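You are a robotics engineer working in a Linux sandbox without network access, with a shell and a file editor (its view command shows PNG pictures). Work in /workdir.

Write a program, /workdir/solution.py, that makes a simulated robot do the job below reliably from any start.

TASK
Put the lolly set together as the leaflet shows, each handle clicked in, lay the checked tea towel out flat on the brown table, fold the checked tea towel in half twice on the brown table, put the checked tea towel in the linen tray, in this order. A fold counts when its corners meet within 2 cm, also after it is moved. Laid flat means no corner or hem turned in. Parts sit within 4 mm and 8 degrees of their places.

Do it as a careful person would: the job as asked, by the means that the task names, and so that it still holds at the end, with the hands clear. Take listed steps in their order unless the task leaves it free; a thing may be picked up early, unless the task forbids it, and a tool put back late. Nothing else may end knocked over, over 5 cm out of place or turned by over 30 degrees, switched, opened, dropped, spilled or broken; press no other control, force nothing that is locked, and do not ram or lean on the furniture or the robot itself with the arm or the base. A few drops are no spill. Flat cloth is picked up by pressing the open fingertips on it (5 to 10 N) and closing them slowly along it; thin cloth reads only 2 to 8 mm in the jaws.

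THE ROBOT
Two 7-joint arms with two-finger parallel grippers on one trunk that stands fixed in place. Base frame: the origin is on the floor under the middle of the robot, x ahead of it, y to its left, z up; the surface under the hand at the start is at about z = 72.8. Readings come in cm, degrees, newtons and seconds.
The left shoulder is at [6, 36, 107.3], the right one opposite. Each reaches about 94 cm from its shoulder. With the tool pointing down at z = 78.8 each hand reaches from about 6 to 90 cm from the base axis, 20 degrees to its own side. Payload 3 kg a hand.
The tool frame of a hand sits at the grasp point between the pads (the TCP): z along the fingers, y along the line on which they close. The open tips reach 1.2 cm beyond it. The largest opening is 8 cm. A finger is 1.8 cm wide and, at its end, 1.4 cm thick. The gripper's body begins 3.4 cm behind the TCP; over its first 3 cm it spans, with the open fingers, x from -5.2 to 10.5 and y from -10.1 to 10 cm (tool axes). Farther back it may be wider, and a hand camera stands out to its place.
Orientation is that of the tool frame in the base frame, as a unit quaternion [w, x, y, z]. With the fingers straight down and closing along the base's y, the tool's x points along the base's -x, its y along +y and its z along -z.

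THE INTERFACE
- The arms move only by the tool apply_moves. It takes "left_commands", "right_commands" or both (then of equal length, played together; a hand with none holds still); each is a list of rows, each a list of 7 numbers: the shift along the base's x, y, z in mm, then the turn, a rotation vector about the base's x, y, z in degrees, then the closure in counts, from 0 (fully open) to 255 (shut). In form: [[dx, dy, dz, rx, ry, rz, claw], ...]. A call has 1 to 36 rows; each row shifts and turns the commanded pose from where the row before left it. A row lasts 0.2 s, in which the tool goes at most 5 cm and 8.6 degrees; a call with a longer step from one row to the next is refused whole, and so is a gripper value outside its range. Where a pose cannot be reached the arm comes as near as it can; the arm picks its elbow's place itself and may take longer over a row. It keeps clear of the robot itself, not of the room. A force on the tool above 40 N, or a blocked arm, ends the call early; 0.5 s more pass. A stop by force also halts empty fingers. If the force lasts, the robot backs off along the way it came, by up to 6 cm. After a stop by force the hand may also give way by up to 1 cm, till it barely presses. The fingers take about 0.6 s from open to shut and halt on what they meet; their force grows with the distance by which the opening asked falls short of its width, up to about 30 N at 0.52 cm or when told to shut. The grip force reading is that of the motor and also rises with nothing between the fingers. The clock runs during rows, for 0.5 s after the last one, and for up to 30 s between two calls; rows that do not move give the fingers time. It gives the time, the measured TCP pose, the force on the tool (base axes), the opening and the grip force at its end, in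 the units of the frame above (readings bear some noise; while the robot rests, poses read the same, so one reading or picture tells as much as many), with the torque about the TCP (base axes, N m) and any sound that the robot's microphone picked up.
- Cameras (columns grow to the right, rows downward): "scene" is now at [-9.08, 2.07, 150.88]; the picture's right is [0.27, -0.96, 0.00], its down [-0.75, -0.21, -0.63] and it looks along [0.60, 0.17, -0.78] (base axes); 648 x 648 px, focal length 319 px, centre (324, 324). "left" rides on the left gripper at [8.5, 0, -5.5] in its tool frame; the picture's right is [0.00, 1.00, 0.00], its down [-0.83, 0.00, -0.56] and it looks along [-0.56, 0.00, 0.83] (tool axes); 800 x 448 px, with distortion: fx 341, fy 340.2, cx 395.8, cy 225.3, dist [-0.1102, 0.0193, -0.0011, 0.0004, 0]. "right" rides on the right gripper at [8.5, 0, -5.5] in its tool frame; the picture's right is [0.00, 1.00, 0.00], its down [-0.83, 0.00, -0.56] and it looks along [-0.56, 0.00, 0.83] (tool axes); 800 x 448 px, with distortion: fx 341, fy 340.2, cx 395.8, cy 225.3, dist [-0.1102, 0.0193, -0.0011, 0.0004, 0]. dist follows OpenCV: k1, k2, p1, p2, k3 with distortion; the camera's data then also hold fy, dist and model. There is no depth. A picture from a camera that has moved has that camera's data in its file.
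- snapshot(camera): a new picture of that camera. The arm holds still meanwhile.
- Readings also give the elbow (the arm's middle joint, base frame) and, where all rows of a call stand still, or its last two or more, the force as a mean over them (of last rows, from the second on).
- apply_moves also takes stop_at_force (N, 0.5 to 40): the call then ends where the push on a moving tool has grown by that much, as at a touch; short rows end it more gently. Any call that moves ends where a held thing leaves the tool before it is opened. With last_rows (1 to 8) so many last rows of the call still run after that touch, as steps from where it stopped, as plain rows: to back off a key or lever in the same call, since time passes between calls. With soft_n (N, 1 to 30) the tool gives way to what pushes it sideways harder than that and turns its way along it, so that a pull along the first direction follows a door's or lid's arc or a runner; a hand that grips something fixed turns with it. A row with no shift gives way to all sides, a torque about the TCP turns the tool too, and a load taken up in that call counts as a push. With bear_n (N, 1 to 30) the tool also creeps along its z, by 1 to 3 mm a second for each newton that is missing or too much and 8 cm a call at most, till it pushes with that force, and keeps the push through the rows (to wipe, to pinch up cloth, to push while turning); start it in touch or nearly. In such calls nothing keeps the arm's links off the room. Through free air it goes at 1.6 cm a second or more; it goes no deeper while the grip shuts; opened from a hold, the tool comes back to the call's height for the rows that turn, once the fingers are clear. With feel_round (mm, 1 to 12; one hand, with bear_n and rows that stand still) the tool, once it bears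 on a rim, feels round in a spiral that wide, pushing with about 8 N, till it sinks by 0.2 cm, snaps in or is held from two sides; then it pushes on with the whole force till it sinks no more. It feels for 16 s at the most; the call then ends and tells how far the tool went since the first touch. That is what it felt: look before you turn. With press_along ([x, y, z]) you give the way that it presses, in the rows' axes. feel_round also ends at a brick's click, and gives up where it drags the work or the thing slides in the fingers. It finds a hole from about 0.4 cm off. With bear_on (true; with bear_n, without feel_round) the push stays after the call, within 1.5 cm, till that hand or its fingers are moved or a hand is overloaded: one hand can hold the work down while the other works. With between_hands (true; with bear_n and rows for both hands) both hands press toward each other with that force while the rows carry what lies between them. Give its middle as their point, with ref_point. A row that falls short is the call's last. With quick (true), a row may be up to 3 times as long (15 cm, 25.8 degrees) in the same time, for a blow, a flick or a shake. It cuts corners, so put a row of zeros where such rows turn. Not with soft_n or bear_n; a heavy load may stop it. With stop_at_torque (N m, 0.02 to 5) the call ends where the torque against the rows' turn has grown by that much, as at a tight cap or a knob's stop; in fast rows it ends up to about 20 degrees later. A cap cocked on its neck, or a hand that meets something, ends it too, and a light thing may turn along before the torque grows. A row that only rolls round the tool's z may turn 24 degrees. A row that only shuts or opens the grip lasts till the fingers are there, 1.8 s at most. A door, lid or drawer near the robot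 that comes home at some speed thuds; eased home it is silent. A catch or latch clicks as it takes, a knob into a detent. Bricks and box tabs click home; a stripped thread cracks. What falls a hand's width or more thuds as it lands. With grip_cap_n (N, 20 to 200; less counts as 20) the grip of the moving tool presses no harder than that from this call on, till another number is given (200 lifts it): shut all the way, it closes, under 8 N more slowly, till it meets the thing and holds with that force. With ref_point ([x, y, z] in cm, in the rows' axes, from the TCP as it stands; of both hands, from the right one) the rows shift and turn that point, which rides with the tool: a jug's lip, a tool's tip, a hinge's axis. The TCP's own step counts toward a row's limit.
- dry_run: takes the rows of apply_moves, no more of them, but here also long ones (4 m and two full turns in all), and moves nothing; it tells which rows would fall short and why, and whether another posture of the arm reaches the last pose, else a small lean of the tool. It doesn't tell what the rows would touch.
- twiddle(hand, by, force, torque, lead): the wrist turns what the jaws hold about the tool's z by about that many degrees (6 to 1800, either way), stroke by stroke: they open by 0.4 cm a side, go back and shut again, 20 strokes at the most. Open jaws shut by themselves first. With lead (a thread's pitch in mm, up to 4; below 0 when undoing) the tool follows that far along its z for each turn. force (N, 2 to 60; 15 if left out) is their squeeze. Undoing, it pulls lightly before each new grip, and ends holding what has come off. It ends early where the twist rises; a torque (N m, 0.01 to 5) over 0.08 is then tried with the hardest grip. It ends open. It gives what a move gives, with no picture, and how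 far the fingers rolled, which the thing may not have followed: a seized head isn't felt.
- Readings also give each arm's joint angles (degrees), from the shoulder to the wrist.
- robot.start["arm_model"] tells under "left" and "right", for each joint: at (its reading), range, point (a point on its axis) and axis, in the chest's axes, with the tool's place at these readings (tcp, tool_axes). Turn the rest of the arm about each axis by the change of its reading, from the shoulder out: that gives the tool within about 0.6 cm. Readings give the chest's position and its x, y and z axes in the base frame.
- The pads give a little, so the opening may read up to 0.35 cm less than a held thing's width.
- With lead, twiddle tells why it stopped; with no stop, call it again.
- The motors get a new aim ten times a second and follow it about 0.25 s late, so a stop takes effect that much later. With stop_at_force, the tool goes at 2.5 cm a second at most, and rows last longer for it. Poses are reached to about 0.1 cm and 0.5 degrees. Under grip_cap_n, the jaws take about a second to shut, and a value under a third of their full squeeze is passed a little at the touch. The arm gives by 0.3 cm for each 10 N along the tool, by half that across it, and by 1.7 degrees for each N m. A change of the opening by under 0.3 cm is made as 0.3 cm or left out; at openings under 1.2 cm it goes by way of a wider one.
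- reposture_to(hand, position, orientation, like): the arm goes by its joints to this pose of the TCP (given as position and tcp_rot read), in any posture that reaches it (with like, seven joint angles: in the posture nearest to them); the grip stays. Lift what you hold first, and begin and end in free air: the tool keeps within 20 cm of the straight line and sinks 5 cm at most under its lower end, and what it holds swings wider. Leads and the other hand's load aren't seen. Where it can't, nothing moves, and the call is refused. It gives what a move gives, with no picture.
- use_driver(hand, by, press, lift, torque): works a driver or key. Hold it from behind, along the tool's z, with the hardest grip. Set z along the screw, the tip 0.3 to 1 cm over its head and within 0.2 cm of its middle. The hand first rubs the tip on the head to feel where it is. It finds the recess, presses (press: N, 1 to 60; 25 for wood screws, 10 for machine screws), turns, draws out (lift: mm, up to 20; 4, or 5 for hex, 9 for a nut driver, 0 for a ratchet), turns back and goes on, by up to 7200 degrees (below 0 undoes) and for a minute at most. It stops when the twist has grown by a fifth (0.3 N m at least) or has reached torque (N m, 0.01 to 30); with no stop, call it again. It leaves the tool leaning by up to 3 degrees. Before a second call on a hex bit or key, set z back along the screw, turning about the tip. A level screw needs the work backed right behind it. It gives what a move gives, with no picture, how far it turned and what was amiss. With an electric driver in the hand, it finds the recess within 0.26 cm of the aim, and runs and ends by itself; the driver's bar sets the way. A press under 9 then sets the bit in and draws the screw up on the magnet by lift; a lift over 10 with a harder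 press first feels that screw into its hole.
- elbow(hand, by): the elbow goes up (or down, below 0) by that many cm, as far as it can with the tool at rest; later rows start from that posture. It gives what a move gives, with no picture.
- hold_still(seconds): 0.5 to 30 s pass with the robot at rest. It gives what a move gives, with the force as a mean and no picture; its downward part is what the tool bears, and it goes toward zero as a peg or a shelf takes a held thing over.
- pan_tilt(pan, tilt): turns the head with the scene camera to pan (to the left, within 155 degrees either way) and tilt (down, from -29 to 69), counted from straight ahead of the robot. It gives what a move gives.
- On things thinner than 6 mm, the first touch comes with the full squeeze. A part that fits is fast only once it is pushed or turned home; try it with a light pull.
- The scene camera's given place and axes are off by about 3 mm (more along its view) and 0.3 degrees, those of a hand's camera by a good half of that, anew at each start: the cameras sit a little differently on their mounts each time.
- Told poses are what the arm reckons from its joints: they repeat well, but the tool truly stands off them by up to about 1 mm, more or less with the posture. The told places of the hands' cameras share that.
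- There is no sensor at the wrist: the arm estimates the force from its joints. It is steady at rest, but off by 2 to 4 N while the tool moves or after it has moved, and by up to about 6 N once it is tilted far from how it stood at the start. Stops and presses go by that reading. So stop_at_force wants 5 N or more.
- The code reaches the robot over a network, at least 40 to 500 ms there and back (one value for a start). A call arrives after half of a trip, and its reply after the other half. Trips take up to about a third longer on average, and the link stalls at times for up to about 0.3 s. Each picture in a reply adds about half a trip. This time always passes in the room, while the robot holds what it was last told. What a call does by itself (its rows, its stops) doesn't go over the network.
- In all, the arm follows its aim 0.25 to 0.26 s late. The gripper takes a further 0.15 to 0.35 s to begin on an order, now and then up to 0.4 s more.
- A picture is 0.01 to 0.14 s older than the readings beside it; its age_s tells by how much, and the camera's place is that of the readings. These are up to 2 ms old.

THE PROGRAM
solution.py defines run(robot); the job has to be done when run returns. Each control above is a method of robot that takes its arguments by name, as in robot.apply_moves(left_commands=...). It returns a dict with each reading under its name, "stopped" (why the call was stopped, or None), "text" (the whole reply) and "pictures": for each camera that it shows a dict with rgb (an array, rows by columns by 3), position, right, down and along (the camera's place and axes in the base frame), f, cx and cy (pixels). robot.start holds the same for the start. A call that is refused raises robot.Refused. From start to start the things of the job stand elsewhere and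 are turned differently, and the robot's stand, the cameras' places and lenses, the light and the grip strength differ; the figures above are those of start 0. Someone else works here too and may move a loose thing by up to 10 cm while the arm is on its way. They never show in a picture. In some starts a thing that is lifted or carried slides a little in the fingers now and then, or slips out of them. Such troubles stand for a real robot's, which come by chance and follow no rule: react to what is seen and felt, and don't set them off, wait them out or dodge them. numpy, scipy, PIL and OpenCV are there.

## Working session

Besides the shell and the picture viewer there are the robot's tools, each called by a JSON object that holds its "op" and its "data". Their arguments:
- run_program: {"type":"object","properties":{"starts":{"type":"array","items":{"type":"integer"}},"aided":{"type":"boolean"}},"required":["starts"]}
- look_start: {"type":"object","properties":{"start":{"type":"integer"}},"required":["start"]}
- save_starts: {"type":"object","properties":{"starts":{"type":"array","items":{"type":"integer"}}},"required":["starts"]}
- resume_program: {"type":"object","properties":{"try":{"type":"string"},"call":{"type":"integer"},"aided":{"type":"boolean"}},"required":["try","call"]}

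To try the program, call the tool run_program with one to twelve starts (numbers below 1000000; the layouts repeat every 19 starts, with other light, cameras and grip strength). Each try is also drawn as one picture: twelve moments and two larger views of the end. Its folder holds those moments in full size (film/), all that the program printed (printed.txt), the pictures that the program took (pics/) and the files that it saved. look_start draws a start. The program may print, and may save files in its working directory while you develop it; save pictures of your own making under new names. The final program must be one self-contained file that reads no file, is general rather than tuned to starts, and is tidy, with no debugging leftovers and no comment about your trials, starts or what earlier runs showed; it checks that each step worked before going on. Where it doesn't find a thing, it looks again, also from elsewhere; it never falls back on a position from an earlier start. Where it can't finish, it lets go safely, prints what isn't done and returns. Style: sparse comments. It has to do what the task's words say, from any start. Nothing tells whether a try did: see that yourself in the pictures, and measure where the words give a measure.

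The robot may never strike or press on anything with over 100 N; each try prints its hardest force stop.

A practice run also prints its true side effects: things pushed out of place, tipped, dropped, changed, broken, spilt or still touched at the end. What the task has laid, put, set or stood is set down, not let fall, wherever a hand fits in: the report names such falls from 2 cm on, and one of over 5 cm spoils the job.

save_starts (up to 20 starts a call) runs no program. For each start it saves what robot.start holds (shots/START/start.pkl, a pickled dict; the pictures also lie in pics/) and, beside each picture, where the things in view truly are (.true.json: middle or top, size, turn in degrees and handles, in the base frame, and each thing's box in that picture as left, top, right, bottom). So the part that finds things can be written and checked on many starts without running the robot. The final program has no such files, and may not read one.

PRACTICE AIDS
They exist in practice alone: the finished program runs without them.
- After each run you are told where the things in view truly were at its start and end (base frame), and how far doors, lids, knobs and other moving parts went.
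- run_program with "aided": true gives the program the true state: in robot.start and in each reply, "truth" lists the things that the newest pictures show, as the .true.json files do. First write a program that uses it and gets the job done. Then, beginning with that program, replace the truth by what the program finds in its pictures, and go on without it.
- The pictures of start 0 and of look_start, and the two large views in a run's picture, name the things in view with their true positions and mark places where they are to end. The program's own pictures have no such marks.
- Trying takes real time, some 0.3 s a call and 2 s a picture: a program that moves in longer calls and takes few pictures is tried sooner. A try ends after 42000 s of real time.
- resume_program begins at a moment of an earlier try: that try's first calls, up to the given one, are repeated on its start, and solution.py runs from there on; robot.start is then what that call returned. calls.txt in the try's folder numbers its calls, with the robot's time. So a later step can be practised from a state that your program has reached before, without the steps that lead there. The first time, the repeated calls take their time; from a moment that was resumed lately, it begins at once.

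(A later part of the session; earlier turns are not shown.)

```bash
cd /workdir && cat src/22_lolly.py
```

```text
# ---------------------------------------------------------------- the lolly set

class Assembly:
    """The right hand picks each part, the left holds it while the right takes it anew, the right sets it in."""

    def __init__(self, room):
        self.room, self.rig = room, room.rig
        self.misses, self.put_aside, self.pressed = [], [], set()

    def run(self):
        troubled = False
        for _ in range(24):
            try:
                if troubled:
                    self.recover()
                troubled, pictures = False, self.survey()
                if self.straighten(pictures):
                    continue
                if len(self.room.seated) == len(SEATS) and not self.make_room():
                    return
                for index in range(len(SEATS)):
                    if index not in self.room.seated:
                        self.fill(index)
            except Failure as trouble:
                log("TROUBLE", trouble)  #D
                troubled = True
        raise Failure("the lolly set is not complete")

    def seat(self, index):
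        return self.room.stand.pose @ SEATS[index][1]

    def survey(self):
        room = self.room
        pictures = room.look_at("right", self.misses[-1][:3, 3], 30, (60, -60)) if self.misses else []
        for across, distance, yaws in ((-31, 50, (45, 0, -45)), (-8, 46, (60, 15)), (-45, 42, (20, -25)), (-31, 40, (75, -70))):
            pictures += room.look_at("right", apply(room.table.pose, [24, across, 0]), distance, yaws)
            if not room.felt:
                room.feel_table(pictures)
            self.take_stock(pictures)
            log("stock", list(room.seated), " ".join(f"{t.shape.name[0]}{np.round(t.middle[:2], 1)}{angle_between(t.pose[:3, 2], Z):.0f}{'L' * t.leaning}" for t in [room.stand, room.block] + room.loose if t), room.z)  #D
            dump(room, f"room{CALLS[0]}.pkl")  #D
            if room.stand and len(room.loose) + len(room.seated) == len(SEATS):
                break
        if room.stand is None:
            raise Failure("the lolly stand was not found")
        return pictures

    def take_stock(self, pictures):
        room = self.room
        if room.stand and fit(room.stand, [(p, hiders(p, room.things())) for p in pictures], (0.6, 0.6, 0, 0, 0, 3)) < 0.6:
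            room.stand = None
        room.block, room.loose, room.seated = None, [], {}
        room.stand = room.stand or find(STAND, pictures, room.table, room.things())
        if room.stand is None:
            return
        room.stand.pose[2, 3] = room.z
        room.block = find(BLOCK, pictures, room.table, room.things())
        expected = [Thing(shape, self.seat(k)) for k, (shape, _) in enumerate(SEATS)]
        for index in reversed(range(len(SEATS))):
            if coverage(expected[index], pictures, room.things()) > 0.55:
                room.seated[index] = expected[index]
        for index in reversed(range(len(SEATS))):
            part = None if index in room.seated else find(SEATS[index][0], pictures, room.table, room.things())
            if part:
                room.loose.append(part)

    def straighten(self, pictures):
        """Sets a part right that leans in its place or has not been pressed home; tells whether there was one."""
        room, rig = self.room, self.rig
        for index, part in room.seated.items():
            if part.shape is HANDLE or part.shape is MOULD and index + 3 not in room.seated:
                seen = Thing(part.shape, part.pose)
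                fit(seen, [(p, hiders(p, room.things(part))) for p in pictures], (0, 0, 0, 5, 8, 0),
                    frame(at_height(part.middle, room.z + 4), part.pose[:3, :3]), (8, 5, 3))
                log("  lean", index, gap(seen.pose, part.pose)[1])  #D
                grasp = SETTINGS[part.shape][0]
                setting = self.setting_pose(index, grasp.pose, grasp.width + 1.6)
                loose = part.shape is HANDLE and index not in self.pressed
                if setting and (loose or gap(seen.pose, part.pose)[1] > 5.5):
                    rig.asked["right"] = grasp.width + (3.6 if part.shape is HANDLE else 2.2)
                    room.travel({"right": shifted(setting[0], 6 * Z)}, {"right": setting[1]})
                    if rig.probe("right", shifted(setting[0], 0.3 * Z), 0.5, 8):
                        raise Failure(f"the fingers met something on the way to a {part.shape.name}")
                    rig.clicked = False
                    rig.grip("right", grasp.opening)
                    self.close_on("right", part, grasp)
                    if loose:
                        self.pressed.add(index)
                        with contextlib.suppress(Failure):
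                            self.click(index, setting[0])
                    self.let_go("right", 1.0)
                    return True
        return False

    def make_room(self):
        """Slides the finished set aside if it stands where the towel is to lie; tells whether it did."""
        room, rig, stand = self.room, self.rig, self.room.stand
        load = [stand, *room.seated.values()]
        sheet, lane = Thing(SHEET, room.towel_site(load)), Thing(LANE, room.rim_site(load))
        rim = stand.skin[np.abs(STAND.skin[:, 2] - 1) < 0.45]
        now = min(sheet.distance(rim).min(), lane.distance(rim).min() + 3)
        log("room", now)  #D
        if now > 9:
            return False
        others = [t for t in room.things() if t not in load]
        points, moves = skin_of(others), []
        for x, y, turn in itertools.product(range(-30, 21, 2), range(-40, 1, 2), (0, 12, -12, 24, -24)):
            pose = frame(stand.pose[:3, 3] + [x, y, 0], rot(Z, turn) @ stand.pose[:3, :3])
            there = apply(pose @ inverse(stand.pose), rim)
            free = min(sheet.distance(there).min(), lane.distance(there).min() + 3, 12)
            if free > now + 2 and room.rim_distance(there).min() > 2.5:
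                cost = np.hypot(x, y) + abs(turn) / 5 - 4 * free
                moves += [(cost, blend(stand.pose, pose, 0.5), pose), (cost + 3, shifted(pose, [-0.2 * x, -0.8 * y, 0]), pose)]
        plans = sorted((plan for g in SHIFTS[STAND] for plan in self.pick_plans("right", stand, [g])), key=lambda plan: plan[0])
        for _, bend, pose in sorted(moves, key=lambda move: move[0]):
            steps = [blend(a, b, share) @ inverse(stand.pose) for a, b in ((stand.pose, bend), (bend, pose))
                     for share in np.linspace(0.2, 1, 5)]
            if min(clearance(others, apply(step, rim)) for step in steps) < min(1.2, clearance(others, rim)):
                continue
            for plan in plans:
                tools = [step @ stand.pose @ plan[3].pose for step in steps]
                joints, slack = rig.arms["right"].solve(tools + [backed(tools[-1], 9)], plan[4])
                if slack.min() > 6 and all(min(clearance(hand_parts(t, OPEN), points), room.arm_room("right", q, points)) > 0.6
                                           for t, q in zip(tools, joints)):
                    self.take(*plan[1:])
                    hold = room.carried.pop("right")[1]
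                    log("slide stand", stand.middle, pose[:3, 3], gap(pose, stand.pose))  #D
                    rig.move("right", [shifted(p @ hold, 0.1 * Z) for p in (stand.pose, bend, pose)], speed=0.8, turn=2.0)
                    stand.pose = rig.pose("right") @ inverse(hold)
                    self.reseat()
                    self.let_go("right", 1.4)
                    return True
        return False

    def fill(self, index):
        shape = SEATS[index][0]
        settings = [g for g in SETTINGS[shape] if self.setting_pose(index, g.pose, g.width)]
        if not settings:
            raise Failure(f"the place of a {shape.name} is out of reach")
        relays = [Grasp(r.pose, r.width, r.cost + self.next_grasp(r, settings)[0]) for r in RELAYS[shape]]
        parts = [part for part in self.room.loose if part.shape is shape]
        plans = [plan for part in parts for plan in self.pick_plans("right", part, PICKS[shape], relays)]
        if min((plan[0] for plan in plans), default=np.inf) > 1.0 + 0.5 * (shape is not HANDLE) + 0.4 * len(self.put_aside):
            shifts = [plan for part in parts for hand in HANDS for plan in self.pick_plans(hand, part, SHIFTS[shape])]
            if not shifts:
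                raise Failure(f"no {shape.name} is within reach")
            self.pick(*min(shifts, key=lambda plan: plan[0])[1:])
            raise Failure(f"a {shape.name} has to be put down where there is more room")
        log("fill", index, "cost", min(plans, key=lambda plan: plan[0])[0])  #D
        self.pick(*min(plans, key=lambda plan: plan[0])[1:])
        self.hand_over("right", relays)
        self.hand_over("left", settings)
        self.insert(index)
        self.put_aside.clear()

    @staticmethod
    def next_grasp(held, choices):
        """The best grasp for the second hand beside the first, with its cost."""
        best = (np.inf, None)
        for grasp in sorted(choices, key=lambda g: g.cost):
            if grasp.cost >= best[0]:
                break
            cost = grasp.cost + tightness(hand_gap(held.pose, held.width, grasp.pose, grasp.width), 1.0)
            if cost < best[0]:
                best = cost, grasp
        return best

    def pick_plans(self, hand, part, choices, relays=None):
        room, arm = self.room, self.rig.arms[hand]
        picks = [g for g in choices if (part.pose @ g.pose)[2, 2] < (-0.6 if relays else -0.45)]
        tools = [self.pick_pose(part, g) for g in picks]
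        if not picks:
            return []
        joints, slack = arm.solve(tools)
        slack = np.minimum(slack, arm.solve([backed(t, 10) for t in tools], joints)[1])
        points, plans = room.obstacles(part), []
        costs = [g.cost + max(20 - s, 0) / 30 + 0.4 * sum(np.less(gap(tool, miss), (1.5, 20)).all() for miss in self.misses)
                 for g, s, tool in zip(picks, slack, tools)]
        for k in np.argsort(costs):
            if slack[k] < 4 or any(plan[0] <= costs[k] for plan in plans):
                continue
            parts = [p for back in (0, 3, 6, 10) for p in hand_parts(backed(tools[k], back), picks[k].opening)]
            free = min(clearance(parts, points), parts[2].lowest - room.z, room.arm_room(hand, joints[k], points))
            if gap(tools[k], part.pose @ picks[k].pose)[0] > 0.9 or free > 0 and clearance(parts, part.skin) < 0.15:
                continue
            cost = costs[k] + tightness(free, 1.2) + 0.5 * (clearance(parts, room.heap) < 0)
            if np.isfinite(cost) and relays:
                cost += self.next_grasp(picks[k], relays)[0]
            if np.isfinite(cost):
                plans.append((cost, hand, part, picks[k], joints[k]))
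        return plans

    def pick_pose(self, part, grasp):
        tool = part.pose @ grasp.pose
        lowest = min(f.lowest for f in fingers(tool, grasp.opening))
        return shifted(tool, max(0.0, self.room.z + 0.15 - lowest) * Z)

    def take(self, hand, part, grasp, joints):
        room, rig = self.room, self.rig
        log("  pick", hand, part.middle, grasp.pose[:3, 3], grasp.pose[:3, 2], grasp.width)  #D
        rig.asked[hand] = grasp.opening
        self.misses.append(self.pick_pose(part, grasp))
        room.travel({hand: backed(self.pick_pose(part, grasp), 10), OTHER[hand]: room.home(OTHER[hand])}, {hand: joints})
        planned = part.middle
        for back in (2.5, 0.0):
            picture = rig.look(hand)
            share = fit(part, [(picture, hiders(picture, room.things()))],
                        (0.4, 0.4, 0.2, 5, 5, 5) if part.leaning else (0.6, 0.6, 0.03, 0, 0, 6), reaches=(14, 8, 4, 3))
            log("  pick look", round(share, 2), part.middle - planned)  #D
            if share < (0.58 - 0.03 * min(len(self.misses), 5) if back else 0.3) or norm(planned - part.middle) > 0.9:
                raise Failure(f"a {part.shape.name} is not where it was")
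            tool = backed(self.pick_pose(part, grasp), back)
            rig.probe(hand, tool, 0.5, 8)
            if not rig.is_at(hand, tool, 0.4):
                raise Failure(f"the fingers met something on the way to a {part.shape.name}")
        self.close_on(hand, part, grasp)
        self.misses.pop()

    def pick(self, hand, part, grasp, joints):
        room, rig = self.room, self.rig
        self.take(hand, part, grasp, joints)
        room.loose.remove(part)
        if clearance([room.stand], part.skin) < 0.5:
            # The stand's sides are open, and a part may reach under its top.
            points = skin_of(room.solids(hand, rig.pose(hand)))
            away = max((2.5 * heading(a) for a in range(0, 360, 20)), key=lambda by: clearance(room.things(), points + by))
            room.go({hand: shifted(rig.pose(hand), away + 0.1 * Z)}, speed=0.6)
        room.go({hand: shifted(rig.pose(hand), 2 * Z)}, speed=1.0)

    def close_on(self, hand, part, grasp):
        width = self.rig.grip(hand, 0.0)
        log("  closed", hand, width, grasp.width, self.rig.force(hand))  #D
        if not max(grasp.width - 0.5, 0.05) < width < grasp.span + 0.4:
            self.rig.grip(hand, grasp.opening)
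            raise Failure(f"the {hand} hand did not get hold of a {part.shape.name}")
        self.room.carried[hand] = part.shape, inverse(part.pose) @ self.rig.pose(hand)

    def watch(self, hand, pictures):
        """Finds how the part truly sits in the hand, where it may have slid or turned."""
        room, rig = self.room, self.rig
        shape, hold = room.carried[hand]
        tool = pictures[0].tool
        views = [(p, hiders(p, room.things()) + hand_parts(rig.pose(OTHER[p.camera]), rig.opening(OTHER[p.camera])))
                 for p in pictures]
        note('watch', hand=hand, shape=shape.name, hold=hold, n=len(pictures), poses={h: rig.pose(h) for h in HANDS}, openings={h: rig.opening(h) for h in HANDS}, things=[(t.shape.name, t.pose) for t in room.things()])  #D
        fits = []
        for x, z, turn in itertools.product((0, 0.7, -0.7), (0, 0.7, -0.5), (0, 18, -18)):
            part = Thing(shape, tool @ twist([x, 0, z, 0, turn, 0]) @ inverse(hold))
            share = fit(part, views, (0.3, 0.08, 0.3, 1.5, 6, 1.5), tool, (14, 8, 5, 3), shape is MOULD)
            length = sum(match_outline(part, picture, 3, others)[3] for picture, others in views)
            fits.append(((share - 0.15) * length * (1 - np.dot(gap(part.pose @ hold, tool), (1 / 8, 1 / 80))), share, part))
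            if fits[0][1] > 0.72:
                break
        _, top, best = max(fits, key=lambda f: f[0])
        if top < 0.4:
            raise Failure(f"the {shape.name} is not to be seen in the {hand} hand")
        slip = inverse(tool) @ best.pose @ hold  #D
        log("  watch", hand, round(top, 2), slip[:3, 3], rotvec(slip[:3, :3]))  #D
        room.carried[hand] = shape, inverse(best.pose) @ tool
        return best

    def meeting(self, giver, shape, holds):
        """A pose of the part, low over the middle of the table, at which both hands reach their holds with ease."""
        room, rig = self.room, self.rig
        spots, _, free = room.free_spots((44, 78), (-26, 24))
        ground = (0.45 * np.maximum(20 - room.run_off(spots), 0) + 0.35 * np.maximum(8 - free, 0) + 0.05 * norm(spots[:, :2] - [56, 0])
                  + 0.05 * norm((spots - rig.place(giver))[:, :2]))
        left, right = holds["left"][:3, 2], holds["right"][:3, 2]
        level = aim((0, 0, 0), -Z, Y)[:3, :3] @ aim((0, 0, 0), right + left + 1e-3, right - left)[:3, :3].T
        body = skin_of([p for h in HANDS for back in (0, 5, 10) for p in hand_parts(backed(holds[h], back), 5.0)])
        body = 1.5 * np.unique(np.round((np.vstack([body, shape.skin]) - shape.middle) / 1.5), axis=0)
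        relief, poses, costs = room.relief(), [], []
        for yaw, pitch, roll in itertools.product((0, 20, -20, 40, -40), (0, 18, -18, 36), (0, 15, -15)):
            R = rot(Z, yaw) @ rot(Y, -pitch) @ rot(X, roll) @ level
            low = (body @ R.T)[body @ R[2] < 9]
            heights = (relief(spots[:, None] + low) - low[:, 2]).max(1)
            here = ground + heights + 0.02 * (abs(yaw) + abs(pitch) + abs(roll))
            for _ in range(5):
                k = here.argmin()
                poses.append(frame(spots[k] + heights[k] * Z - R @ shape.middle, R))
                costs.append(here[k])
                here[norm(spots - spots[k]) < 9] = np.inf
        costs, joints, withdrawn = np.array(costs), {}, {}
        for hand in HANDS:
            tools = [pose @ holds[hand] for pose in poses]
            joints[hand], slack = rig.arms[hand].solve(tools)
            withdrawn[hand], spare = rig.arms[hand].solve([backed(t, 13) for t in tools], joints[hand])
            slack = np.minimum(slack, spare)
            costs += np.where(slack < 8, np.inf, 0.3 * np.maximum(22 - slack, 0))
            costs += 0.01 * np.abs(joints[hand] - rig.joints(hand)).max(1)
        points = room.obstacles()
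        for k in np.argsort(costs)[:np.isfinite(costs).sum()]:
            chosen = {h: joints[h][k] for h in HANDS}
            if min(room.room_between(chosen), *(room.arm_room(h, q[h][k], points) for h in HANDS for q in (joints, withdrawn))) > 2:
                return poses[k], chosen
        raise Failure("the hands find no place to meet")

    def hand_over(self, giver, choices):
        room, rig, taker = self.room, self.rig, OTHER[giver]
        shape, hold = room.carried[giver]
        _, grasp = self.next_grasp(Grasp(hold, rig.opening(giver), 0), choices)
        if grasp is None:
            raise Failure(f"the {shape.name} leaves no room for the {taker} hand")
        pose, joints = self.meeting(giver, shape, {giver: hold, taker: grasp.pose})
        log("  meet", giver, round(_, 2), apply(pose, shape.middle) - room.z * Z, "rim", round(room.rim_distance(pose[None, :3, 3])[0]), grasp.pose[:3, 3], grasp.pose[:3, 2])  #D
        rig.asked[taker] = grasp.opening
        room.travel({giver: pose @ hold, taker: backed(pose @ grasp.pose, 13)}, joints)
        room.go({taker: backed(pose @ grasp.pose, 6)}, speed=2.0)
        part = self.watch(giver, [rig.look(giver), rig.look(taker)])
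        tool = part.pose @ grasp.pose
        if hand_gap(rig.pose(giver), rig.opening(giver), tool, grasp.width) < 0.05:
            raise Failure(f"the {shape.name} has slid too far in the {giver} hand")
        room.go({taker: backed(tool, 2)}, speed=2.0, settle=0)
        if rig.probe(taker, tool, 0.5, 8) and not rig.is_at(taker, tool, 0.3):
            raise Failure(f"the {taker} hand met something on the way to the {shape.name}")
        self.close_on(taker, part, grasp)
        rig.grip(giver, rig.opening(giver) + 2 * JAW_ROOM)
        del room.carried[giver]
        room.go({giver: backed(rig.pose(giver), 13)}, speed=2.5)

    def setting_pose(self, index, hold, width):
        """The easiest tool pose, with its joints, that puts a part held in this way in its seat."""
        room, arm = self.room, self.rig.arms["right"]
        tools = [self.seat(index) @ turn @ hold for turn in symmetries(SEATS[index][0])]
        joints, slack = arm.solve(tools)
        slack = np.minimum(slack, arm.solve([shifted(t, 9 * Z) for t in tools], joints)[1])
        points, costs = room.obstacles(room.seated.get(index)), []
        for tool, q, s in zip(tools, joints, slack):
            free = min(room.hand_room(hand_parts(tool, width + 1.0), points), room.arm_room("right", q, points))
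            costs.append(np.inf if s < 3 else tightness(free, 0.8) + max(25 - s, 0) / 20
                         + np.abs(q - self.rig.joints("right")).max() / 600)
        k = int(np.argmin(costs))
        return (tools[k], joints[k]) if np.isfinite(costs[k]) else None

    def follow_stand(self, picture, others):
        room, before = self.room, self.room.stand.pose
        views = [(picture, hiders(picture, room.things() + others))]
        share = fit(room.stand, views, (0.4, 0.4, 0, 0, 0, 2), reaches=(12, 6, 4, 3))
        log("  stand", round(share, 2), room.stand.pose[:3, 3] - before[:3, 3], gap(room.stand.pose, before)[1])  #D
        if share < 0.45:
            raise Failure("the stand is not where it was")
        self.reseat()

    def reseat(self):
        for index, part in self.room.seated.items():
            part.pose = self.seat(index)

    def insert(self, index):
        room, rig = self.room, self.rig
        shape, hold = room.carried["right"]
        setting = self.setting_pose(index, hold, rig.opening("right"))
        if setting is None:
            raise Failure(f"the {shape.name} cannot be set in as it is held")
        turn = inverse(self.seat(index)) @ setting[0] @ inverse(hold)

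        def goal(height):
            return shifted(self.seat(index) @ turn @ room.carried["right"][1], height * Z)

        room.travel({"right": goal(DEPTHS[shape] + 2.2), "left": room.home("left")}, {"right": setting[1]})
        for height in (DEPTHS[shape] + 0.9, DEPTHS[shape] + 0.4):
            picture = rig.look("right")
            self.follow_stand(picture, [self.watch("right", [picture])])
            room.go({"right": goal(height)}, speed=1.0)
        rig.clicked = False
        blocked = rig.probe("right", goal(0.4), 0.5, 8) and not rig.is_at("right", goal(0.4), 0.6)
        log("  in", rig.place("right") - goal(0)[:3, 3], rig.force("right"), blocked)  #D
        if blocked:
            rig.send({"right": [rig.row("right")] * 2}, bear_n=8, feel_round=5, press_along=[0, 0, -1])
            log("  felt", rig.place("right") - goal(0)[:3, 3], extra(rig))  #D
            if rig.place("right")[2] > goal(DEPTHS[shape] - 1.2)[2, 3]:
                raise Failure(f"the {shape.name} does not go into its place")
        if shape is HANDLE:
            self.click(index, self.seat(index) @ turn @ hold)
        elif not rig.probe("right", goal(-1.0), 0.12, 7) or abs(rig.place("right")[2] - goal(0)[2, 3]) > 0.55:
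            raise Failure(f"the {shape.name} does not sit in its place")
        log("  home", rig.place("right") - goal(0)[:3, 3], rig.force("right"), extra(rig)[:12])  #D
        self.let_go("right", 1.0)
        room.seated[index] = Thing(shape, self.seat(index))

    def click(self, index, home):
        """Presses a handle home; where it stays cocked in its mould, the fingers let it settle and take it anew."""
        rig = self.rig
        for force in (28, 31, 34):
            if rig.place("right")[2] > home[2, 3] + 0.6 and not rig.clicked:
                rig.send({"right": [rig.row("right")] * 2}, bear_n=force - 4, feel_round=4, press_along=[0, 0, -1])
                log("  felt plug", rig.place("right") - home[:3, 3], extra(rig))  #D
            if not rig.clicked:
                rig.move("right", shifted(rig.pose("right"), -2.8 * Z), speed=0.12, stop_at_force=force)
            if not rig.clicked:
                log("  no click", rig.place("right") - home[:3, 3], extra(rig))  #D
                rig.grip("right", rig.opening("right") + 1.2)
                rig.move("right", shifted(home, 0.4 * Z), speed=0.3)
                rig.grip("right", 0.0)
            if rig.clicked:
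                return self.pressed.add(index)
        raise Failure("a handle did not click in")

    def let_go(self, hand, by):
        self.rig.grip(hand, min(self.rig.opening(hand) + by, OPEN))
        self.room.carried.pop(hand, None)
        self.room.go({hand: backed(self.rig.pose(hand), 9)}, speed=2.0)

    def put_down(self, hand):
        """Sets the part in a hand on a free place of the table, as nearly at rest as the hold allows."""
        room, rig = self.room, self.rig
        shape, hold = room.carried[hand]
        stances = []
        for rest, turn, share in itertools.product(shape.rests, symmetries(shape), np.linspace(0, 1, 7)):
            tool = rest @ turn @ hold
            tilt = share * angle_between(tool[:3, 2], -Z)
            tool = frame(R=rot(np.cross(tool[:3, 2], -Z), tilt)) @ tool
            part = Thing(shape, tool @ inverse(hold))
            tool = shifted(tool, -at_height(part.middle, part.lowest))
            *tips, body = hand_parts(tool, rig.opening(hand) + 1.0)
            if min(body.lowest - 0.8, *(tip.lowest + 0.3 for tip in tips)) > 0 and tool[2, 2] < -0.45:
                stances.append((tilt + 20 * tool[2, 2], tool))
        stance = min(stances, key=lambda s: s[0], default=(0, down(TIP * Z)))[1]
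        spots, rim, free = room.free_spots((38, 70), (-58, 12))
        worth = np.minimum(free, 13) + 2 * np.minimum(rim, 10) - 0.05 * norm(spots[:, :2] - [52, -25])
        worth -= np.maximum(rig.arms[hand].span(spots) - 70, 0) + np.maximum(rig.arms["right"].span(spots) - 66, 0) / 2
        worth -= sum(np.maximum(6 - norm(spots - spot) / 2, 0) for spot in self.put_aside)
        tools = [frame(spot, rot(Z, yaw)) @ stance for spot in spots[np.argsort(-worth)[:60:4]] for yaw in range(0, 360, 20)]
        joints, slack = rig.arms[hand].solve(tools)
        points = room.obstacles()
        costs = np.array([tightness(clearance(hand_parts(t, OPEN), points), 3.0) for t in tools]) + np.arange(len(tools)) / 200
        for k in np.argsort(costs + np.maximum(25 - slack, 0) / 20 + (np.abs(joints - rig.joints(hand)).max(1) / 120) ** 2):
            if slack[k] > 4 and np.isfinite(costs[k]) and room.arm_room(hand, joints[k], points) > 1:
                room.travel({hand: shifted(tools[k], 3 * Z), OTHER[hand]: room.home(OTHER[hand])}, {hand: joints[k]})
                rig.probe(hand, shifted(tools[k], -1.0 * Z), 0.3, 6)
                self.put_aside.append(rig.place(hand))
                log("  put down", hand, tools[k][:3, 3], rig.place(hand), tools[k][:3, 2])  #D
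                return self.let_go(hand, 4.0)
        raise Failure(f"there is no room to put the {shape.name} down")

    def recover(self):
        room, rig = self.room, self.rig
        rig.rest()
        holders = [hand for hand in room.carried if rig.opening(hand) > 0.06][:1]
        room.carried = {hand: room.carried[hand] for hand in holders}
        for hand in set(HANDS) - set(holders):
            if rig.asked[hand] == 0:
                rig.grip(hand, rig.opening(hand) + 2 * JAW_ROOM)
            rig.move(hand, backed(rig.pose(hand), 8), speed=2.0)
        for hand in holders:
            if room.hand_room(room.solids(hand, rig.pose(hand)), room.obstacles()) < 1:
                rig.move(hand, shifted(rig.pose(hand), 5 * Z), speed=1.5)
            self.put_down(hand)
        room.park()
        room.find_furniture()


def tightness(room, enough):
    return np.inf if room < 0.12 else 2 * max(1 - room / enough, 0) ** 2
```

```bash
cd /workdir && cat src/18_room.py src/20_grasps.py
```

```text
class Room:
    """What stands where, and moves of the arms that keep clear of it."""

    def __init__(self, rig):
        self.rig = rig
        self.table = self.rim = self.tray = self.leaflet = self.stand = self.block = None
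        self.loose, self.seated, self.carried, self.pinched = [], {}, {}, {}
        self.heap, self.felt, self.leeway = np.zeros((0, 3)), False, 0.0

    @property
    def z(self):
        return TABLE_HEIGHT if self.table is None else self.table.pose[2, 3]

    def things(self, but=None):
        fixed = [self.tray, self.leaflet, self.stand, self.block]
        return [t for t in fixed + self.loose + list(self.seated.values()) if t is not None and t is not but]

    def obstacles(self, but=None):
        return np.vstack([np.zeros((1, 3))] + [t.skin for t in self.things(but)])

    def hand_room(self, parts, points):
        return min(clearance(parts, points), *(p.lowest - self.z for p in parts))

    def arm_room(self, hand, joints, points):
        balls = self.rig.arms[hand].balls(joints)[0]
        high = points[points[:, 2] > balls[:, 2].min() - ARM_RADIUS - 4]
        return norm(balls[:, None] - high).min(initial=balls[:, 2].min() - self.z) - ARM_RADIUS

    def room_between(self, joints):
        """Distance from each arm to the other arm and hand."""
        balls = {h: self.rig.arms[h].balls(joints[h])[0] for h in HANDS}
        room = norm(balls["left"][:, None] - balls["right"]).min() - 2 * ARM_RADIUS
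        for hand in HANDS:
            body = Thing(GRIPPER, self.rig.arms[hand].tool_at(joints[hand]))
            room = min(room, body.distance(balls[OTHER[hand]]).min() - ARM_RADIUS)
        return room

    def solids(self, hand, tool):
        parts = hand_parts(tool, self.rig.asked[hand])
        if hand in self.carried:
            shape, hold = self.carried[hand]
            parts.append(Thing(shape, tool @ inverse(hold)))
        return parts

    def raised(self, pose, level):
        return shifted(pose, max(0.0, self.z + level - pose[2, 3]) * Z)

    def ways(self, hand, start, goal):
        """Ways from one pose with its joints to another, which rise over what stands between.

        The tool turns as evenly turning joints would turn it. With a part in the hand, the ways that
        keep it low and far from the table's rim come first.
        """
        arm, relief, shares = self.rig.arms[hand], self.relief(), np.linspace(0, 1, 41)
        poses = np.array(arm.path(start[1], goal[1], start[0], goal[0], shares))
        solids = self.solids(hand, np.eye(4))
        cloud = np.unique(skin_of(solids).round(), axis=0) @ poses[:, :3, :3].transpose(0, 2, 1)
        tracks, (a, b), found = [poses[:, :3, 3]], poses[[0, -1], :3, 3], []
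        if hand in self.carried:
            for bulge, (early, late) in itertools.product((0, 7, -7, 14, -14, 21, -21), ((0, 1), (0, 0.5), (0.5, 1))):
                s = ramp(shares, early, late)[:, None]
                tracks.append(a + s * (b - a) + bulge * np.sin(np.pi * s) * unit(np.cross(b - a, Z)))
        for track, spare in itertools.product(tracks, (0, 8, 18)):
            points = track[:, None] + cloud
            lift = (self.z + relief(points) - points[..., 2]).max(1) + spare + 1.5 * (hand not in self.carried) * np.sin(np.pi * shares)
            lift = ndimage.maximum_filter1d(np.maximum(lift, 0), 3)
            track = track + (lift - 50 * np.abs(shares[:, None] - shares)).max(1, keepdims=True) * Z
            load = track + poses[:, :3, :3] @ solids[-1].middle
            risk = load[:, 2] + (0.7 * np.maximum(18 - self.run_off(load), 0) if hand in self.carried else 0)
            found.append((risk.max() + risk.mean() + 0.04 * norm(np.diff(load, axis=0)).sum() + 0.1 * spare, track))
        steps = np.clip(np.arange(-4, len(shares) + 4), 0, len(shares) - 1)
        for _, track in sorted(found, key=lambda way: way[0]):
            way = poses[steps]
            way[:, :3, 3] = np.vstack([np.linspace(a, track[0], 5)[:-1], track, np.linspace(track[-1], b, 5)[1:]])
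            joints, slack = arm.solve(way, start[1] + shares[steps, None] * (goal[1] - start[1]), 12)
            if slack.min() >= 0:
                yield way, joints

    def mutual_room(self, now, ways):
        room = 3.0
        for k in range(1, len(next(iter(ways.values()))[0]), 2):
            tools, joints = ({h: ways[h][part][k] if h in ways else now[h][part] for h in HANDS} for part in (0, 1))
            room = min(room, self.room_between(joints))
            if gap(*tools.values())[0] < 40:
                room = clearance(self.solids("left", tools["left"]), skin_of(self.solids("right", tools["right"])), room)
        return room

    def route(self, now, goals):
        """The first ways to the goals on which the arms have room, and that room."""
        points, chosen, least = self.obstacles(), {}, np.inf
        for hand in sorted(goals, key=lambda h: h not in self.carried):
            best = -np.inf, None
            for way in itertools.islice(self.ways(hand, now[hand], goals[hand]), 30):
                rooms = np.array([self.arm_room(hand, joints, points) for joints in way[1]])
                room = min(rooms[:7].min() + max(1.0, 1.5 - rooms[0]), rooms[7:-6].min(), rooms[-6:].min() + 1.0)
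                if room > best[0] and len(chosen) + 1 == len(goals):
                    room = min(room, self.mutual_room(now, {**chosen, hand: way}))
                if room > best[0] + 0.2:
                    best = room, way
                if room > 1.2:
                    break
            if best[1] is None:
                return best
            least, chosen[hand] = min(least, best[0]), best[1]
        return least, chosen

    def travel(self, goals, seeds=None):
        """Takes the hands to their goals, one after the other if need be."""
        rig, best, stops = self.rig, (-np.inf, []), {}
        for hand, goal in goals.items():
            (joints,), (slack,) = rig.arms[hand].solve(goal, (seeds or {}).get(hand))
            if slack < 0:
                raise Failure(f"a goal is out of the {hand} arm's reach")
            if not rig.is_at(hand, goal, 0.2):
                stops[hand] = goal, joints
        homes = {h: (self.home(h), rig.arms[h].solve(self.home(h))[0][0]) for h in stops if h not in self.carried}
        orders = [[stops] if stops else []]
        if len(stops) == 2:
            orders += [[{a: stops[a]}, {b: stops[b]}] for a, b in OTHER.items()]
            orders += [[{b: homes[b]}, {a: stops[a]}, {b: stops[b]}] for a, b in OTHER.items() if b in homes]
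        elif homes:
            orders.append([homes, stops])
        for posture, order in itertools.product((rig.joints, lambda h: rig.arms[h].solve(rig.pose(h))[0][0]), orders):
            now, legs, room = {h: (rig.pose(h), posture(h)) for h in HANDS}, [], np.inf
            for leg in order:
                free, ways = self.route(now, leg)
                now, legs, room = {**now, **leg}, legs + [ways], min(room, free)
            if room > best[0] + 0.3:
                best = room, legs
            if room > 1.0:
                break
        log("travel", list(goals), round(best[0], 1), [list(w) for w in best[1]]) if best[0] < 1.2 or len(best[1]) > 1 else 0  #D
        if best[0] < 0.3:
            raise Failure("there is no clear way for the arms")
        for ways in best[1]:
            [log("    high", h, *(round(f([self.solids(h, t)[-1].middle[2] - self.z for t in ways[h][0]]), 1) for f in (np.mean, np.max))) for h in ways if h in self.carried]  #D
            self.check(rig.swing(ways, 2.5 if set(ways) & set(self.carried) else 4.6), {h: way[0][-1] for h, way in ways.items()})

    def go(self, goals, **options):
        if not all(self.rig.is_at(h, goal, 0.05) for h, goal in goals.items()):
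            stopped = self.rig.move_both(goals, **options)
            if not stopped and not all(self.rig.is_at(h, goal, 0.3) for h, goal in goals.items()):
                stopped = self.rig.move_both(goals)
            for hand, goal in goals.items():
                if not stopped and not self.rig.is_at(hand, goal):
                    self.rig.break_out(hand, goal, 22.0)
            self.check(stopped, goals)

    def check(self, stopped, goals):
        if stopped:
            raise Failure(f"a move was stopped: {stopped}")
        if not all(self.rig.is_at(h, goal, 0.6) for h, goal in goals.items()):
            log(self.rig.state["text"])  #D
            raise Failure("a hand did not get to its goal")

    def home(self, hand):
        return down([42, 50 * SIDE[hand], self.z + 48], 0, 20)

    def park(self, hands=HANDS):
        rig = self.rig
        for _ in range(4):
            with contextlib.suppress(Failure):
                return self.travel({h: self.home(h) for h in hands})
            log("PARK escape")  #D
            for hand in hands:
                way = [shifted(rig.pose(hand), 4 * Z + out * unit(self.home(hand)[:3, 3] - rig.place(hand))) for out in (0, 7)]
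                if not rig.move(hand, way, speed=1.5) and not rig.is_at(hand, way[-1], 3.0):
                    with contextlib.suppress(Failure):
                        rig.break_out(hand, self.raised(way[-1], 35), 3.0)
        raise Failure("the arms do not get clear")

    def vantage(self, hand, target, distance, yaw, lean=-12):
        """The reachable pose nearest to the wished one from which a hand's camera looks at the target."""
        poses, costs = [], []
        for turn, tilt, scale in itertools.product((0, 20, -20, 45, -45), (0, 12, -12, 24, -24, 40), (1, 0.8, 1.2)):
            tool = down((0, 0, 0), yaw + turn, lean + tilt)
            camera = tool @ self.rig.mounts[hand]
            poses.append(shifted(tool, target - scale * distance * camera[:3, 2] - camera[:3, 3]))
            costs.append(abs(turn) + abs(tilt) + 60 * abs(scale - 1))
        joints, slack = self.rig.arms[hand].solve(poses)
        points = self.obstacles()
        for k in np.argsort(costs + 2 * np.maximum(22 - slack, 0)):
            if slack[k] > 3 and min(self.hand_room(hand_parts(poses[k], OPEN), points),
                                    self.arm_room(hand, joints[k], points),
                                    self.room_between({hand: joints[k], OTHER[hand]: self.rig.joints(OTHER[hand])})) > 2.5:
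                return poses[k]
        return None

    def look_at(self, hand, target, distance, yaws, lean=-12):
        pictures = []
        for yaw in yaws:
            pose = self.vantage(hand, target, distance, yaw, lean)
            if pose is not None:
                self.travel({hand: pose})
                pictures.append(self.rig.look(hand))
        return pictures

    def hidden(self, picture):
        """Pixels in which the robot hides the table."""
        rig, things = self.rig, hiders(picture)
        arms = np.zeros((picture.height, picture.width), np.uint8)
        for hand in set(HANDS) - {picture.camera}:
            things += hand_parts(rig.pose(hand), rig.opening(hand))
            for ball in [*rig.arms[hand].balls(rig.joints(hand))[0], *rig.arms[hand].housings(rig.joints(hand))]:
                Thing(BALL, frame(ball)).draw(picture, arms)
        return shadow(picture, things, 3) | (arms > 0)

    def towel_site(self, but=()):
        """The best place for the open towel, its long side across."""
        sites = np.array([frame((x, y, 0), rot(Z, turn)) for turn, x, y in
                          itertools.product(range(-9, 10, 3), np.arange(19, 27, 0.5), range(-8, 22))])
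        corners = np.array([apply(site, CORNERS) for site in sites])
        points = apply(inverse(self.table.pose), np.vstack([t.skin for t in self.things() if t not in but]))
        points = points[points[:, 2] < 2]
        free = np.array([(np.abs(apply(inverse(site), points)) - CORNERS[0])[:, :2].max(1).min() for site in sites])
        reach = np.max([self.rig.arms[h].span(apply(self.table.pose, corners[:, k])) for k, h in enumerate(HANDS)], 0)
        lacks = np.maximum([5 - free, 4.5 - corners[..., 0].min(1), (reach - 82) / 2], 0)
        k = np.argmin((lacks ** 2).sum(0) + 0.1 * reach)
        return self.table.pose @ sites[k]

    def rim_site(self, but=()):
        """The place on the table's rim, in front of the robot, behind which there is room for the towel folded once."""
        front = apply(inverse(self.table.pose), 15 * X)[1]
        sites = [self.table.pose @ frame((-1.2, front + left, 0)) for left in range(16)]
        points = skin_of(t for t in self.things() if t not in but)
        lacks = [max(4.5 - Thing(LANE, site).distance(points).min(), 0) for site in sites]
        cramps = [max(29 - self.elbow_room(site), 0) for site in sites]
        return sites[np.argmin(np.square(lacks) + np.square(cramps) + np.arange(16))]

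    def elbow_room(self, site):
        return min(self.rig.arms[h].span(apply(site, [-3, 10.5 * SIDE[h], 0])) for h in HANDS)

    def calibrate_cameras(self):
        pictures = {h: [] for h in HANDS}
        for width in (5.0, 1.5):
            self.rig.grip(HANDS, width)
            for hand in HANDS:
                pictures[hand].append(self.rig.look(hand))
        for hand in HANDS:
            error, share = calibrate_mount(pictures[hand])
            log("mount", error[:3, 3], share)  #D
            if share > 0.4:
                self.rig.mount_errors[hand] = error

    def find_furniture(self):
        for pan, tilt in ((0, 45), (15, 40), (-15, 50)):
            self.rig.turn_head(pan, tilt)
            picture = self.rig.look("scene")
            self.table = self.rig.table = self.table or find_table(picture, self.z)
            if self.table:
                self.tray = self.tray or find_tray(picture, self.table)
                self.leaflet = self.leaflet or find_leaflet(picture, self.table)
                self.heap = find_heap(picture, self.table)
            if self.tray and self.leaflet:
                return
        if self.table is None:
            raise Failure("the table was not found")

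    def feel_table(self, pictures):
        """Finds the table's height by a touch where the pictures show it bare."""
        plan, rig = Plan(self.table.pose, (0, 48), (-63, 10), 0.5), self.rig
        bare = np.max([plan.lay(p, colour_map(p, "brown")) for p in pictures], 0) > 0.5
        bare &= np.max([plan.lay(p, colour_map(p, c)) for p in pictures for c in ("orange", "green", "blue")], 0) < 0.5
        taken = plan.points[morph(~bare, cv2.MORPH_OPEN, 1)]
        spots, rim, free = self.free_spots((40, 68), (-60, 10))
        free = np.min([free, cKDTree(taken).query(spots)[0], 2 * rim], 0)
        tools = [down(spots[k] + TIP * Z, yaw) for k in np.argsort(-free)[:12] for yaw in (0, 30, -30, 60, -60, 90)]
        points, rig.asked["right"] = np.vstack([self.obstacles(), taken + 6 * Z]), 1.5
        touch = max((tool for tool, slack in zip(tools, rig.arms["right"].solve([shifted(t, 16 * Z) for t in tools])[1])
                     if slack > 8), key=lambda tool: clearance(hand_parts(tool, 1.5), points), default=tools[0])
        self.travel({"right": shifted(touch, 16 * Z)})
        rig.move("right", shifted(touch, 2.5 * Z), speed=0.5, stop_at_force=8)
        if not rig.probe("right", shifted(touch, -2.5 * Z), 0.2, 6) or not rig.is_at("right", touch, 2.4):
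            raise Failure("the table is not where it was seen")
        rise, self.felt = (rig.place("right")[2] - touch[2, 3]) * Z, True
        for thing in [self.table] + self.things():
            thing.pose = shifted(thing.pose, rise)
        self.go({"right": shifted(touch, 16 * Z)})

    def rim_distance(self, points):
        local = apply(inverse(self.table.pose), points)
        return np.min([local[:, 0], 70 - local[:, 0], 64 - np.abs(local[:, 1])], 0)

    def run_off(self, points):
        """How far a part that falls there may skid and still lie on the table within reach."""
        return np.minimum(self.rim_distance(points), 92 - np.min([arm.span(points) for arm in self.rig.arms.values()], 0))

    def free_spots(self, xs, ys):
        """Places on the table and the distance of each from its rim and from the nearest thing."""
        spots = Plan(frame(self.z * Z), xs, ys, 2.0).points.reshape(-1, 3)
        taken = cKDTree(np.vstack([self.obstacles(), self.heap])[:, :2])
        return spots, self.rim_distance(spots), taken.query(spots[:, :2])[0]

    def relief(self):
        """A function that tells how high over the table a hand has to keep at given points."""
        plan = Plan(frame(), (0, 140), (-130, 130), 1.0)
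        heights = np.full(plan.points.shape[:2], 2.0, np.float32)
        points = np.vstack([self.obstacles() + 2 * Z, self.heap + 1.5 * Z])
        columns, rows = np.clip(plan.cells(points).round().astype(int), 0, (139, 259)).T
        np.maximum.at(heights, (rows, columns), points[:, 2] - self.z)
        heights = cv2.dilate(heights, disc(2))
        return lambda places: sample(heights, plan.cells(places), cv2.INTER_NEAREST)


# ---------------------------------------------------------------- ways to hold the parts

class Grasp:
    """The tool's pose in a part's frame, the width between the jaws, and how much it is disliked."""

    def __init__(self, pose, width, cost, skew=0.0):
        self.pose, self.width, self.cost = pose, width, cost
        self.span = (width + 1.8 * abs(np.sin(np.radians(skew)))) / np.cos(np.radians(skew))
        self.opening = min(self.span + 2 * JAW_ROOM, OPEN)


def grasps(shape, spot, approach, closing, width, tilts=(0,), cost=0.0, skews=(0,)):
    """All grasps that put the middle of the pads on `spot`, with the camera on either side."""
    found = []
    for tilt, skew, side, turn in itertools.product(tilts, skews, (1, -1), symmetries(shape)):
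        jaws = rot(approach, skew) @ closing
        along = rot(jaws, tilt) @ approach
        pose = turn @ backed(aim(spot, along, side * np.cross(jaws, along)), 0.3)
        found.append(Grasp(pose, width, cost + (abs(abs(tilt) - abs(tilts[0])) + abs(skew)) / 100, skew))
    return found


def all_round(shape, spot, closing, width):
    return [g for tilt in range(0, 360, 20) for g in grasps(shape, spot, rot(closing, tilt) @ Z, closing, width, cost=0.5)]


def symmetries(shape):
    return [frame(R=rot(Z, turn)) for turn in range(0, 360, 20 if shape is FUNNEL else 180)]


FAN = (0, 15, -15, 30, -30)
PICKS = {
    MOULD: (grasps(MOULD, (0, 0, 2.0), Z, X, 2.0, (0, 15, 30, 45))
            + grasps(MOULD, (0, 0, 2.0), Z, Y, 4.0, (0, 15, 30, 45), 0.1)
            + grasps(MOULD, (0, 0, 2.2), X, Y, 4.0, FAN, 0.2)
            + grasps(MOULD, (0, 0, 6.8), X, Y, 4.7, FAN, 0.3)
            + grasps(MOULD, (0, -1.2, 2.6), Y, X, 2.0, FAN, 0.2)
            + grasps(MOULD, (0, 0, 6.9), -Z, X, 2.7, (0, 15, 30))
            + grasps(MOULD, (0, 0, 6.9), -Z, Y, 4.7, (0, 15, 30), 0.1)),
    HANDLE: (grasps(HANDLE, (-0.3, 0, 7.1), X, Y, 2.2, FAN + (45, 58))
             + grasps(HANDLE, (-0.3, 0, 5.25), X, Y, 4.64, FAN + (45, 58), 0.15)
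             + grasps(HANDLE, (0, 0, 2.2), X, Y, 1.0, FAN + (40,), 0.5)
             + grasps(HANDLE, (0, -0.3, 7.1), Y, X, 0.9, FAN)),
    FUNNEL: (grasps(FUNNEL, (0, 0, 4.1), Z, X, 4.25, (40, 46))
             + grasps(FUNNEL, (0, 0, 1.0), Z, X, 1.1, (45, 25), 0.4)
             + grasps(FUNNEL, (0, 0, 4.9), Y, X, 4.25, (0, 20, -20, -40), 0.1)),
}
SHIFTS = {
    MOULD: (PICKS[MOULD] + grasps(MOULD, (0, 0, 1.2), Z, X, 2.0, (0, 20, 40), 0.2, (25, -25))
            + grasps(MOULD, (0, 0, 3.6), X, Z, 7.2, FAN, 0.9)
            + [g for spot, closing, width in (((0, 0, 2.2), Y, 4.0), ((0, 0, 4.6), Y, 4.0), ((0.6, 0, 6.8), Y, 4.7),
                                              ((0, 1.2, 2.2), X, 2.0), ((0, 1.2, 4.6), X, 2.0), ((0, 1.6, 6.8), X, 2.7))
               for g in all_round(MOULD, spot, closing, width)]),
    HANDLE: (PICKS[HANDLE] + grasps(HANDLE, (0, 0, 1.6), X, Y, 1.0, FAN, 0.3, (30, -30))
             + grasps(HANDLE, (-1.75, 0, 5.24), X, Z, 0.3, FAN, 0.8, (0, 25, -25))
             + [g for z, closing, width in ((7.3, X, 0.9), (7.3, Y, 2.2), (5.25, X, 2.66), (5.25, Y, 4.64), (1.8, X, 0.3))
                for g in all_round(HANDLE, (0, 0, z), closing, width)]),
    FUNNEL: PICKS[FUNNEL] + all_round(FUNNEL, (0, 0, 0.9), X, 1.1) + all_round(FUNNEL, (0, 0, 4.9), X, 4.25),
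    STAND: (grasps(STAND, (7.5, 0, 3.3), -Z, Y, 7.2, (38, 44, 50, 56, 62))
            + grasps(STAND, (0, 5.9, 2.4), -Z, -X, 2.8, (50, 56, 62), 0.3)[::2]),
}
RELAYS = {
    MOULD: (grasps(MOULD, (0, -1.0, 4.5), Y, X, 2.0, (0, 10, -10))
            + grasps(MOULD, (0, -0.7, 2.6), Y, X, 2.0, (30, 60), 0.1)),
    HANDLE: (grasps(HANDLE, (0, 0, 2.2), Y, X, 0.3, (25, 10, 50, 70))
             + grasps(HANDLE, (-0.5, 0, 5.1), X, Y, 4.64, (-30, -45), 0.4)),
    FUNNEL: (grasps(FUNNEL, (0, 0, 1.1), Y, X, 1.1, (15, 5, 40, 65))
             + grasps(FUNNEL, (0, -0.2, 4.7), Y, X, 4.25, (45,), 0.4)),
}
SETTINGS = {
    MOULD: grasps(MOULD, (0, 0, 6.9), -Z, X, 2.7) + grasps(MOULD, (0, 0, 6.9), -Z, Y, 4.7, cost=0.4),
    HANDLE: grasps(HANDLE, (0, 0, 6.5), -Z, X, 0.9) + grasps(HANDLE, (0, 0, 6.5), -Z, Y, 2.2, cost=0.4),
    FUNNEL: [g for g in grasps(FUNNEL, (0, 0, 5.0), -Z, X, 4.25, (14,)) if g.pose[2, 0] < 0],
}


def hand_gap(first, first_width, second, second_width):
    """Least room between two hands on one part, each coming and going with its jaws a little open."""
    room = 2.0
    for still, held, moving, width in ((first, first_width, second, second_width),
                                       (second, second_width, first, first_width)):
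        points = skin_of(hand_parts(moving, width + 2 * JAW_ROOM))
        room = clearance(hand_parts(still, held), np.vstack([points, points - 1.5 * moving[:3, 2]]), room)
    return room
```

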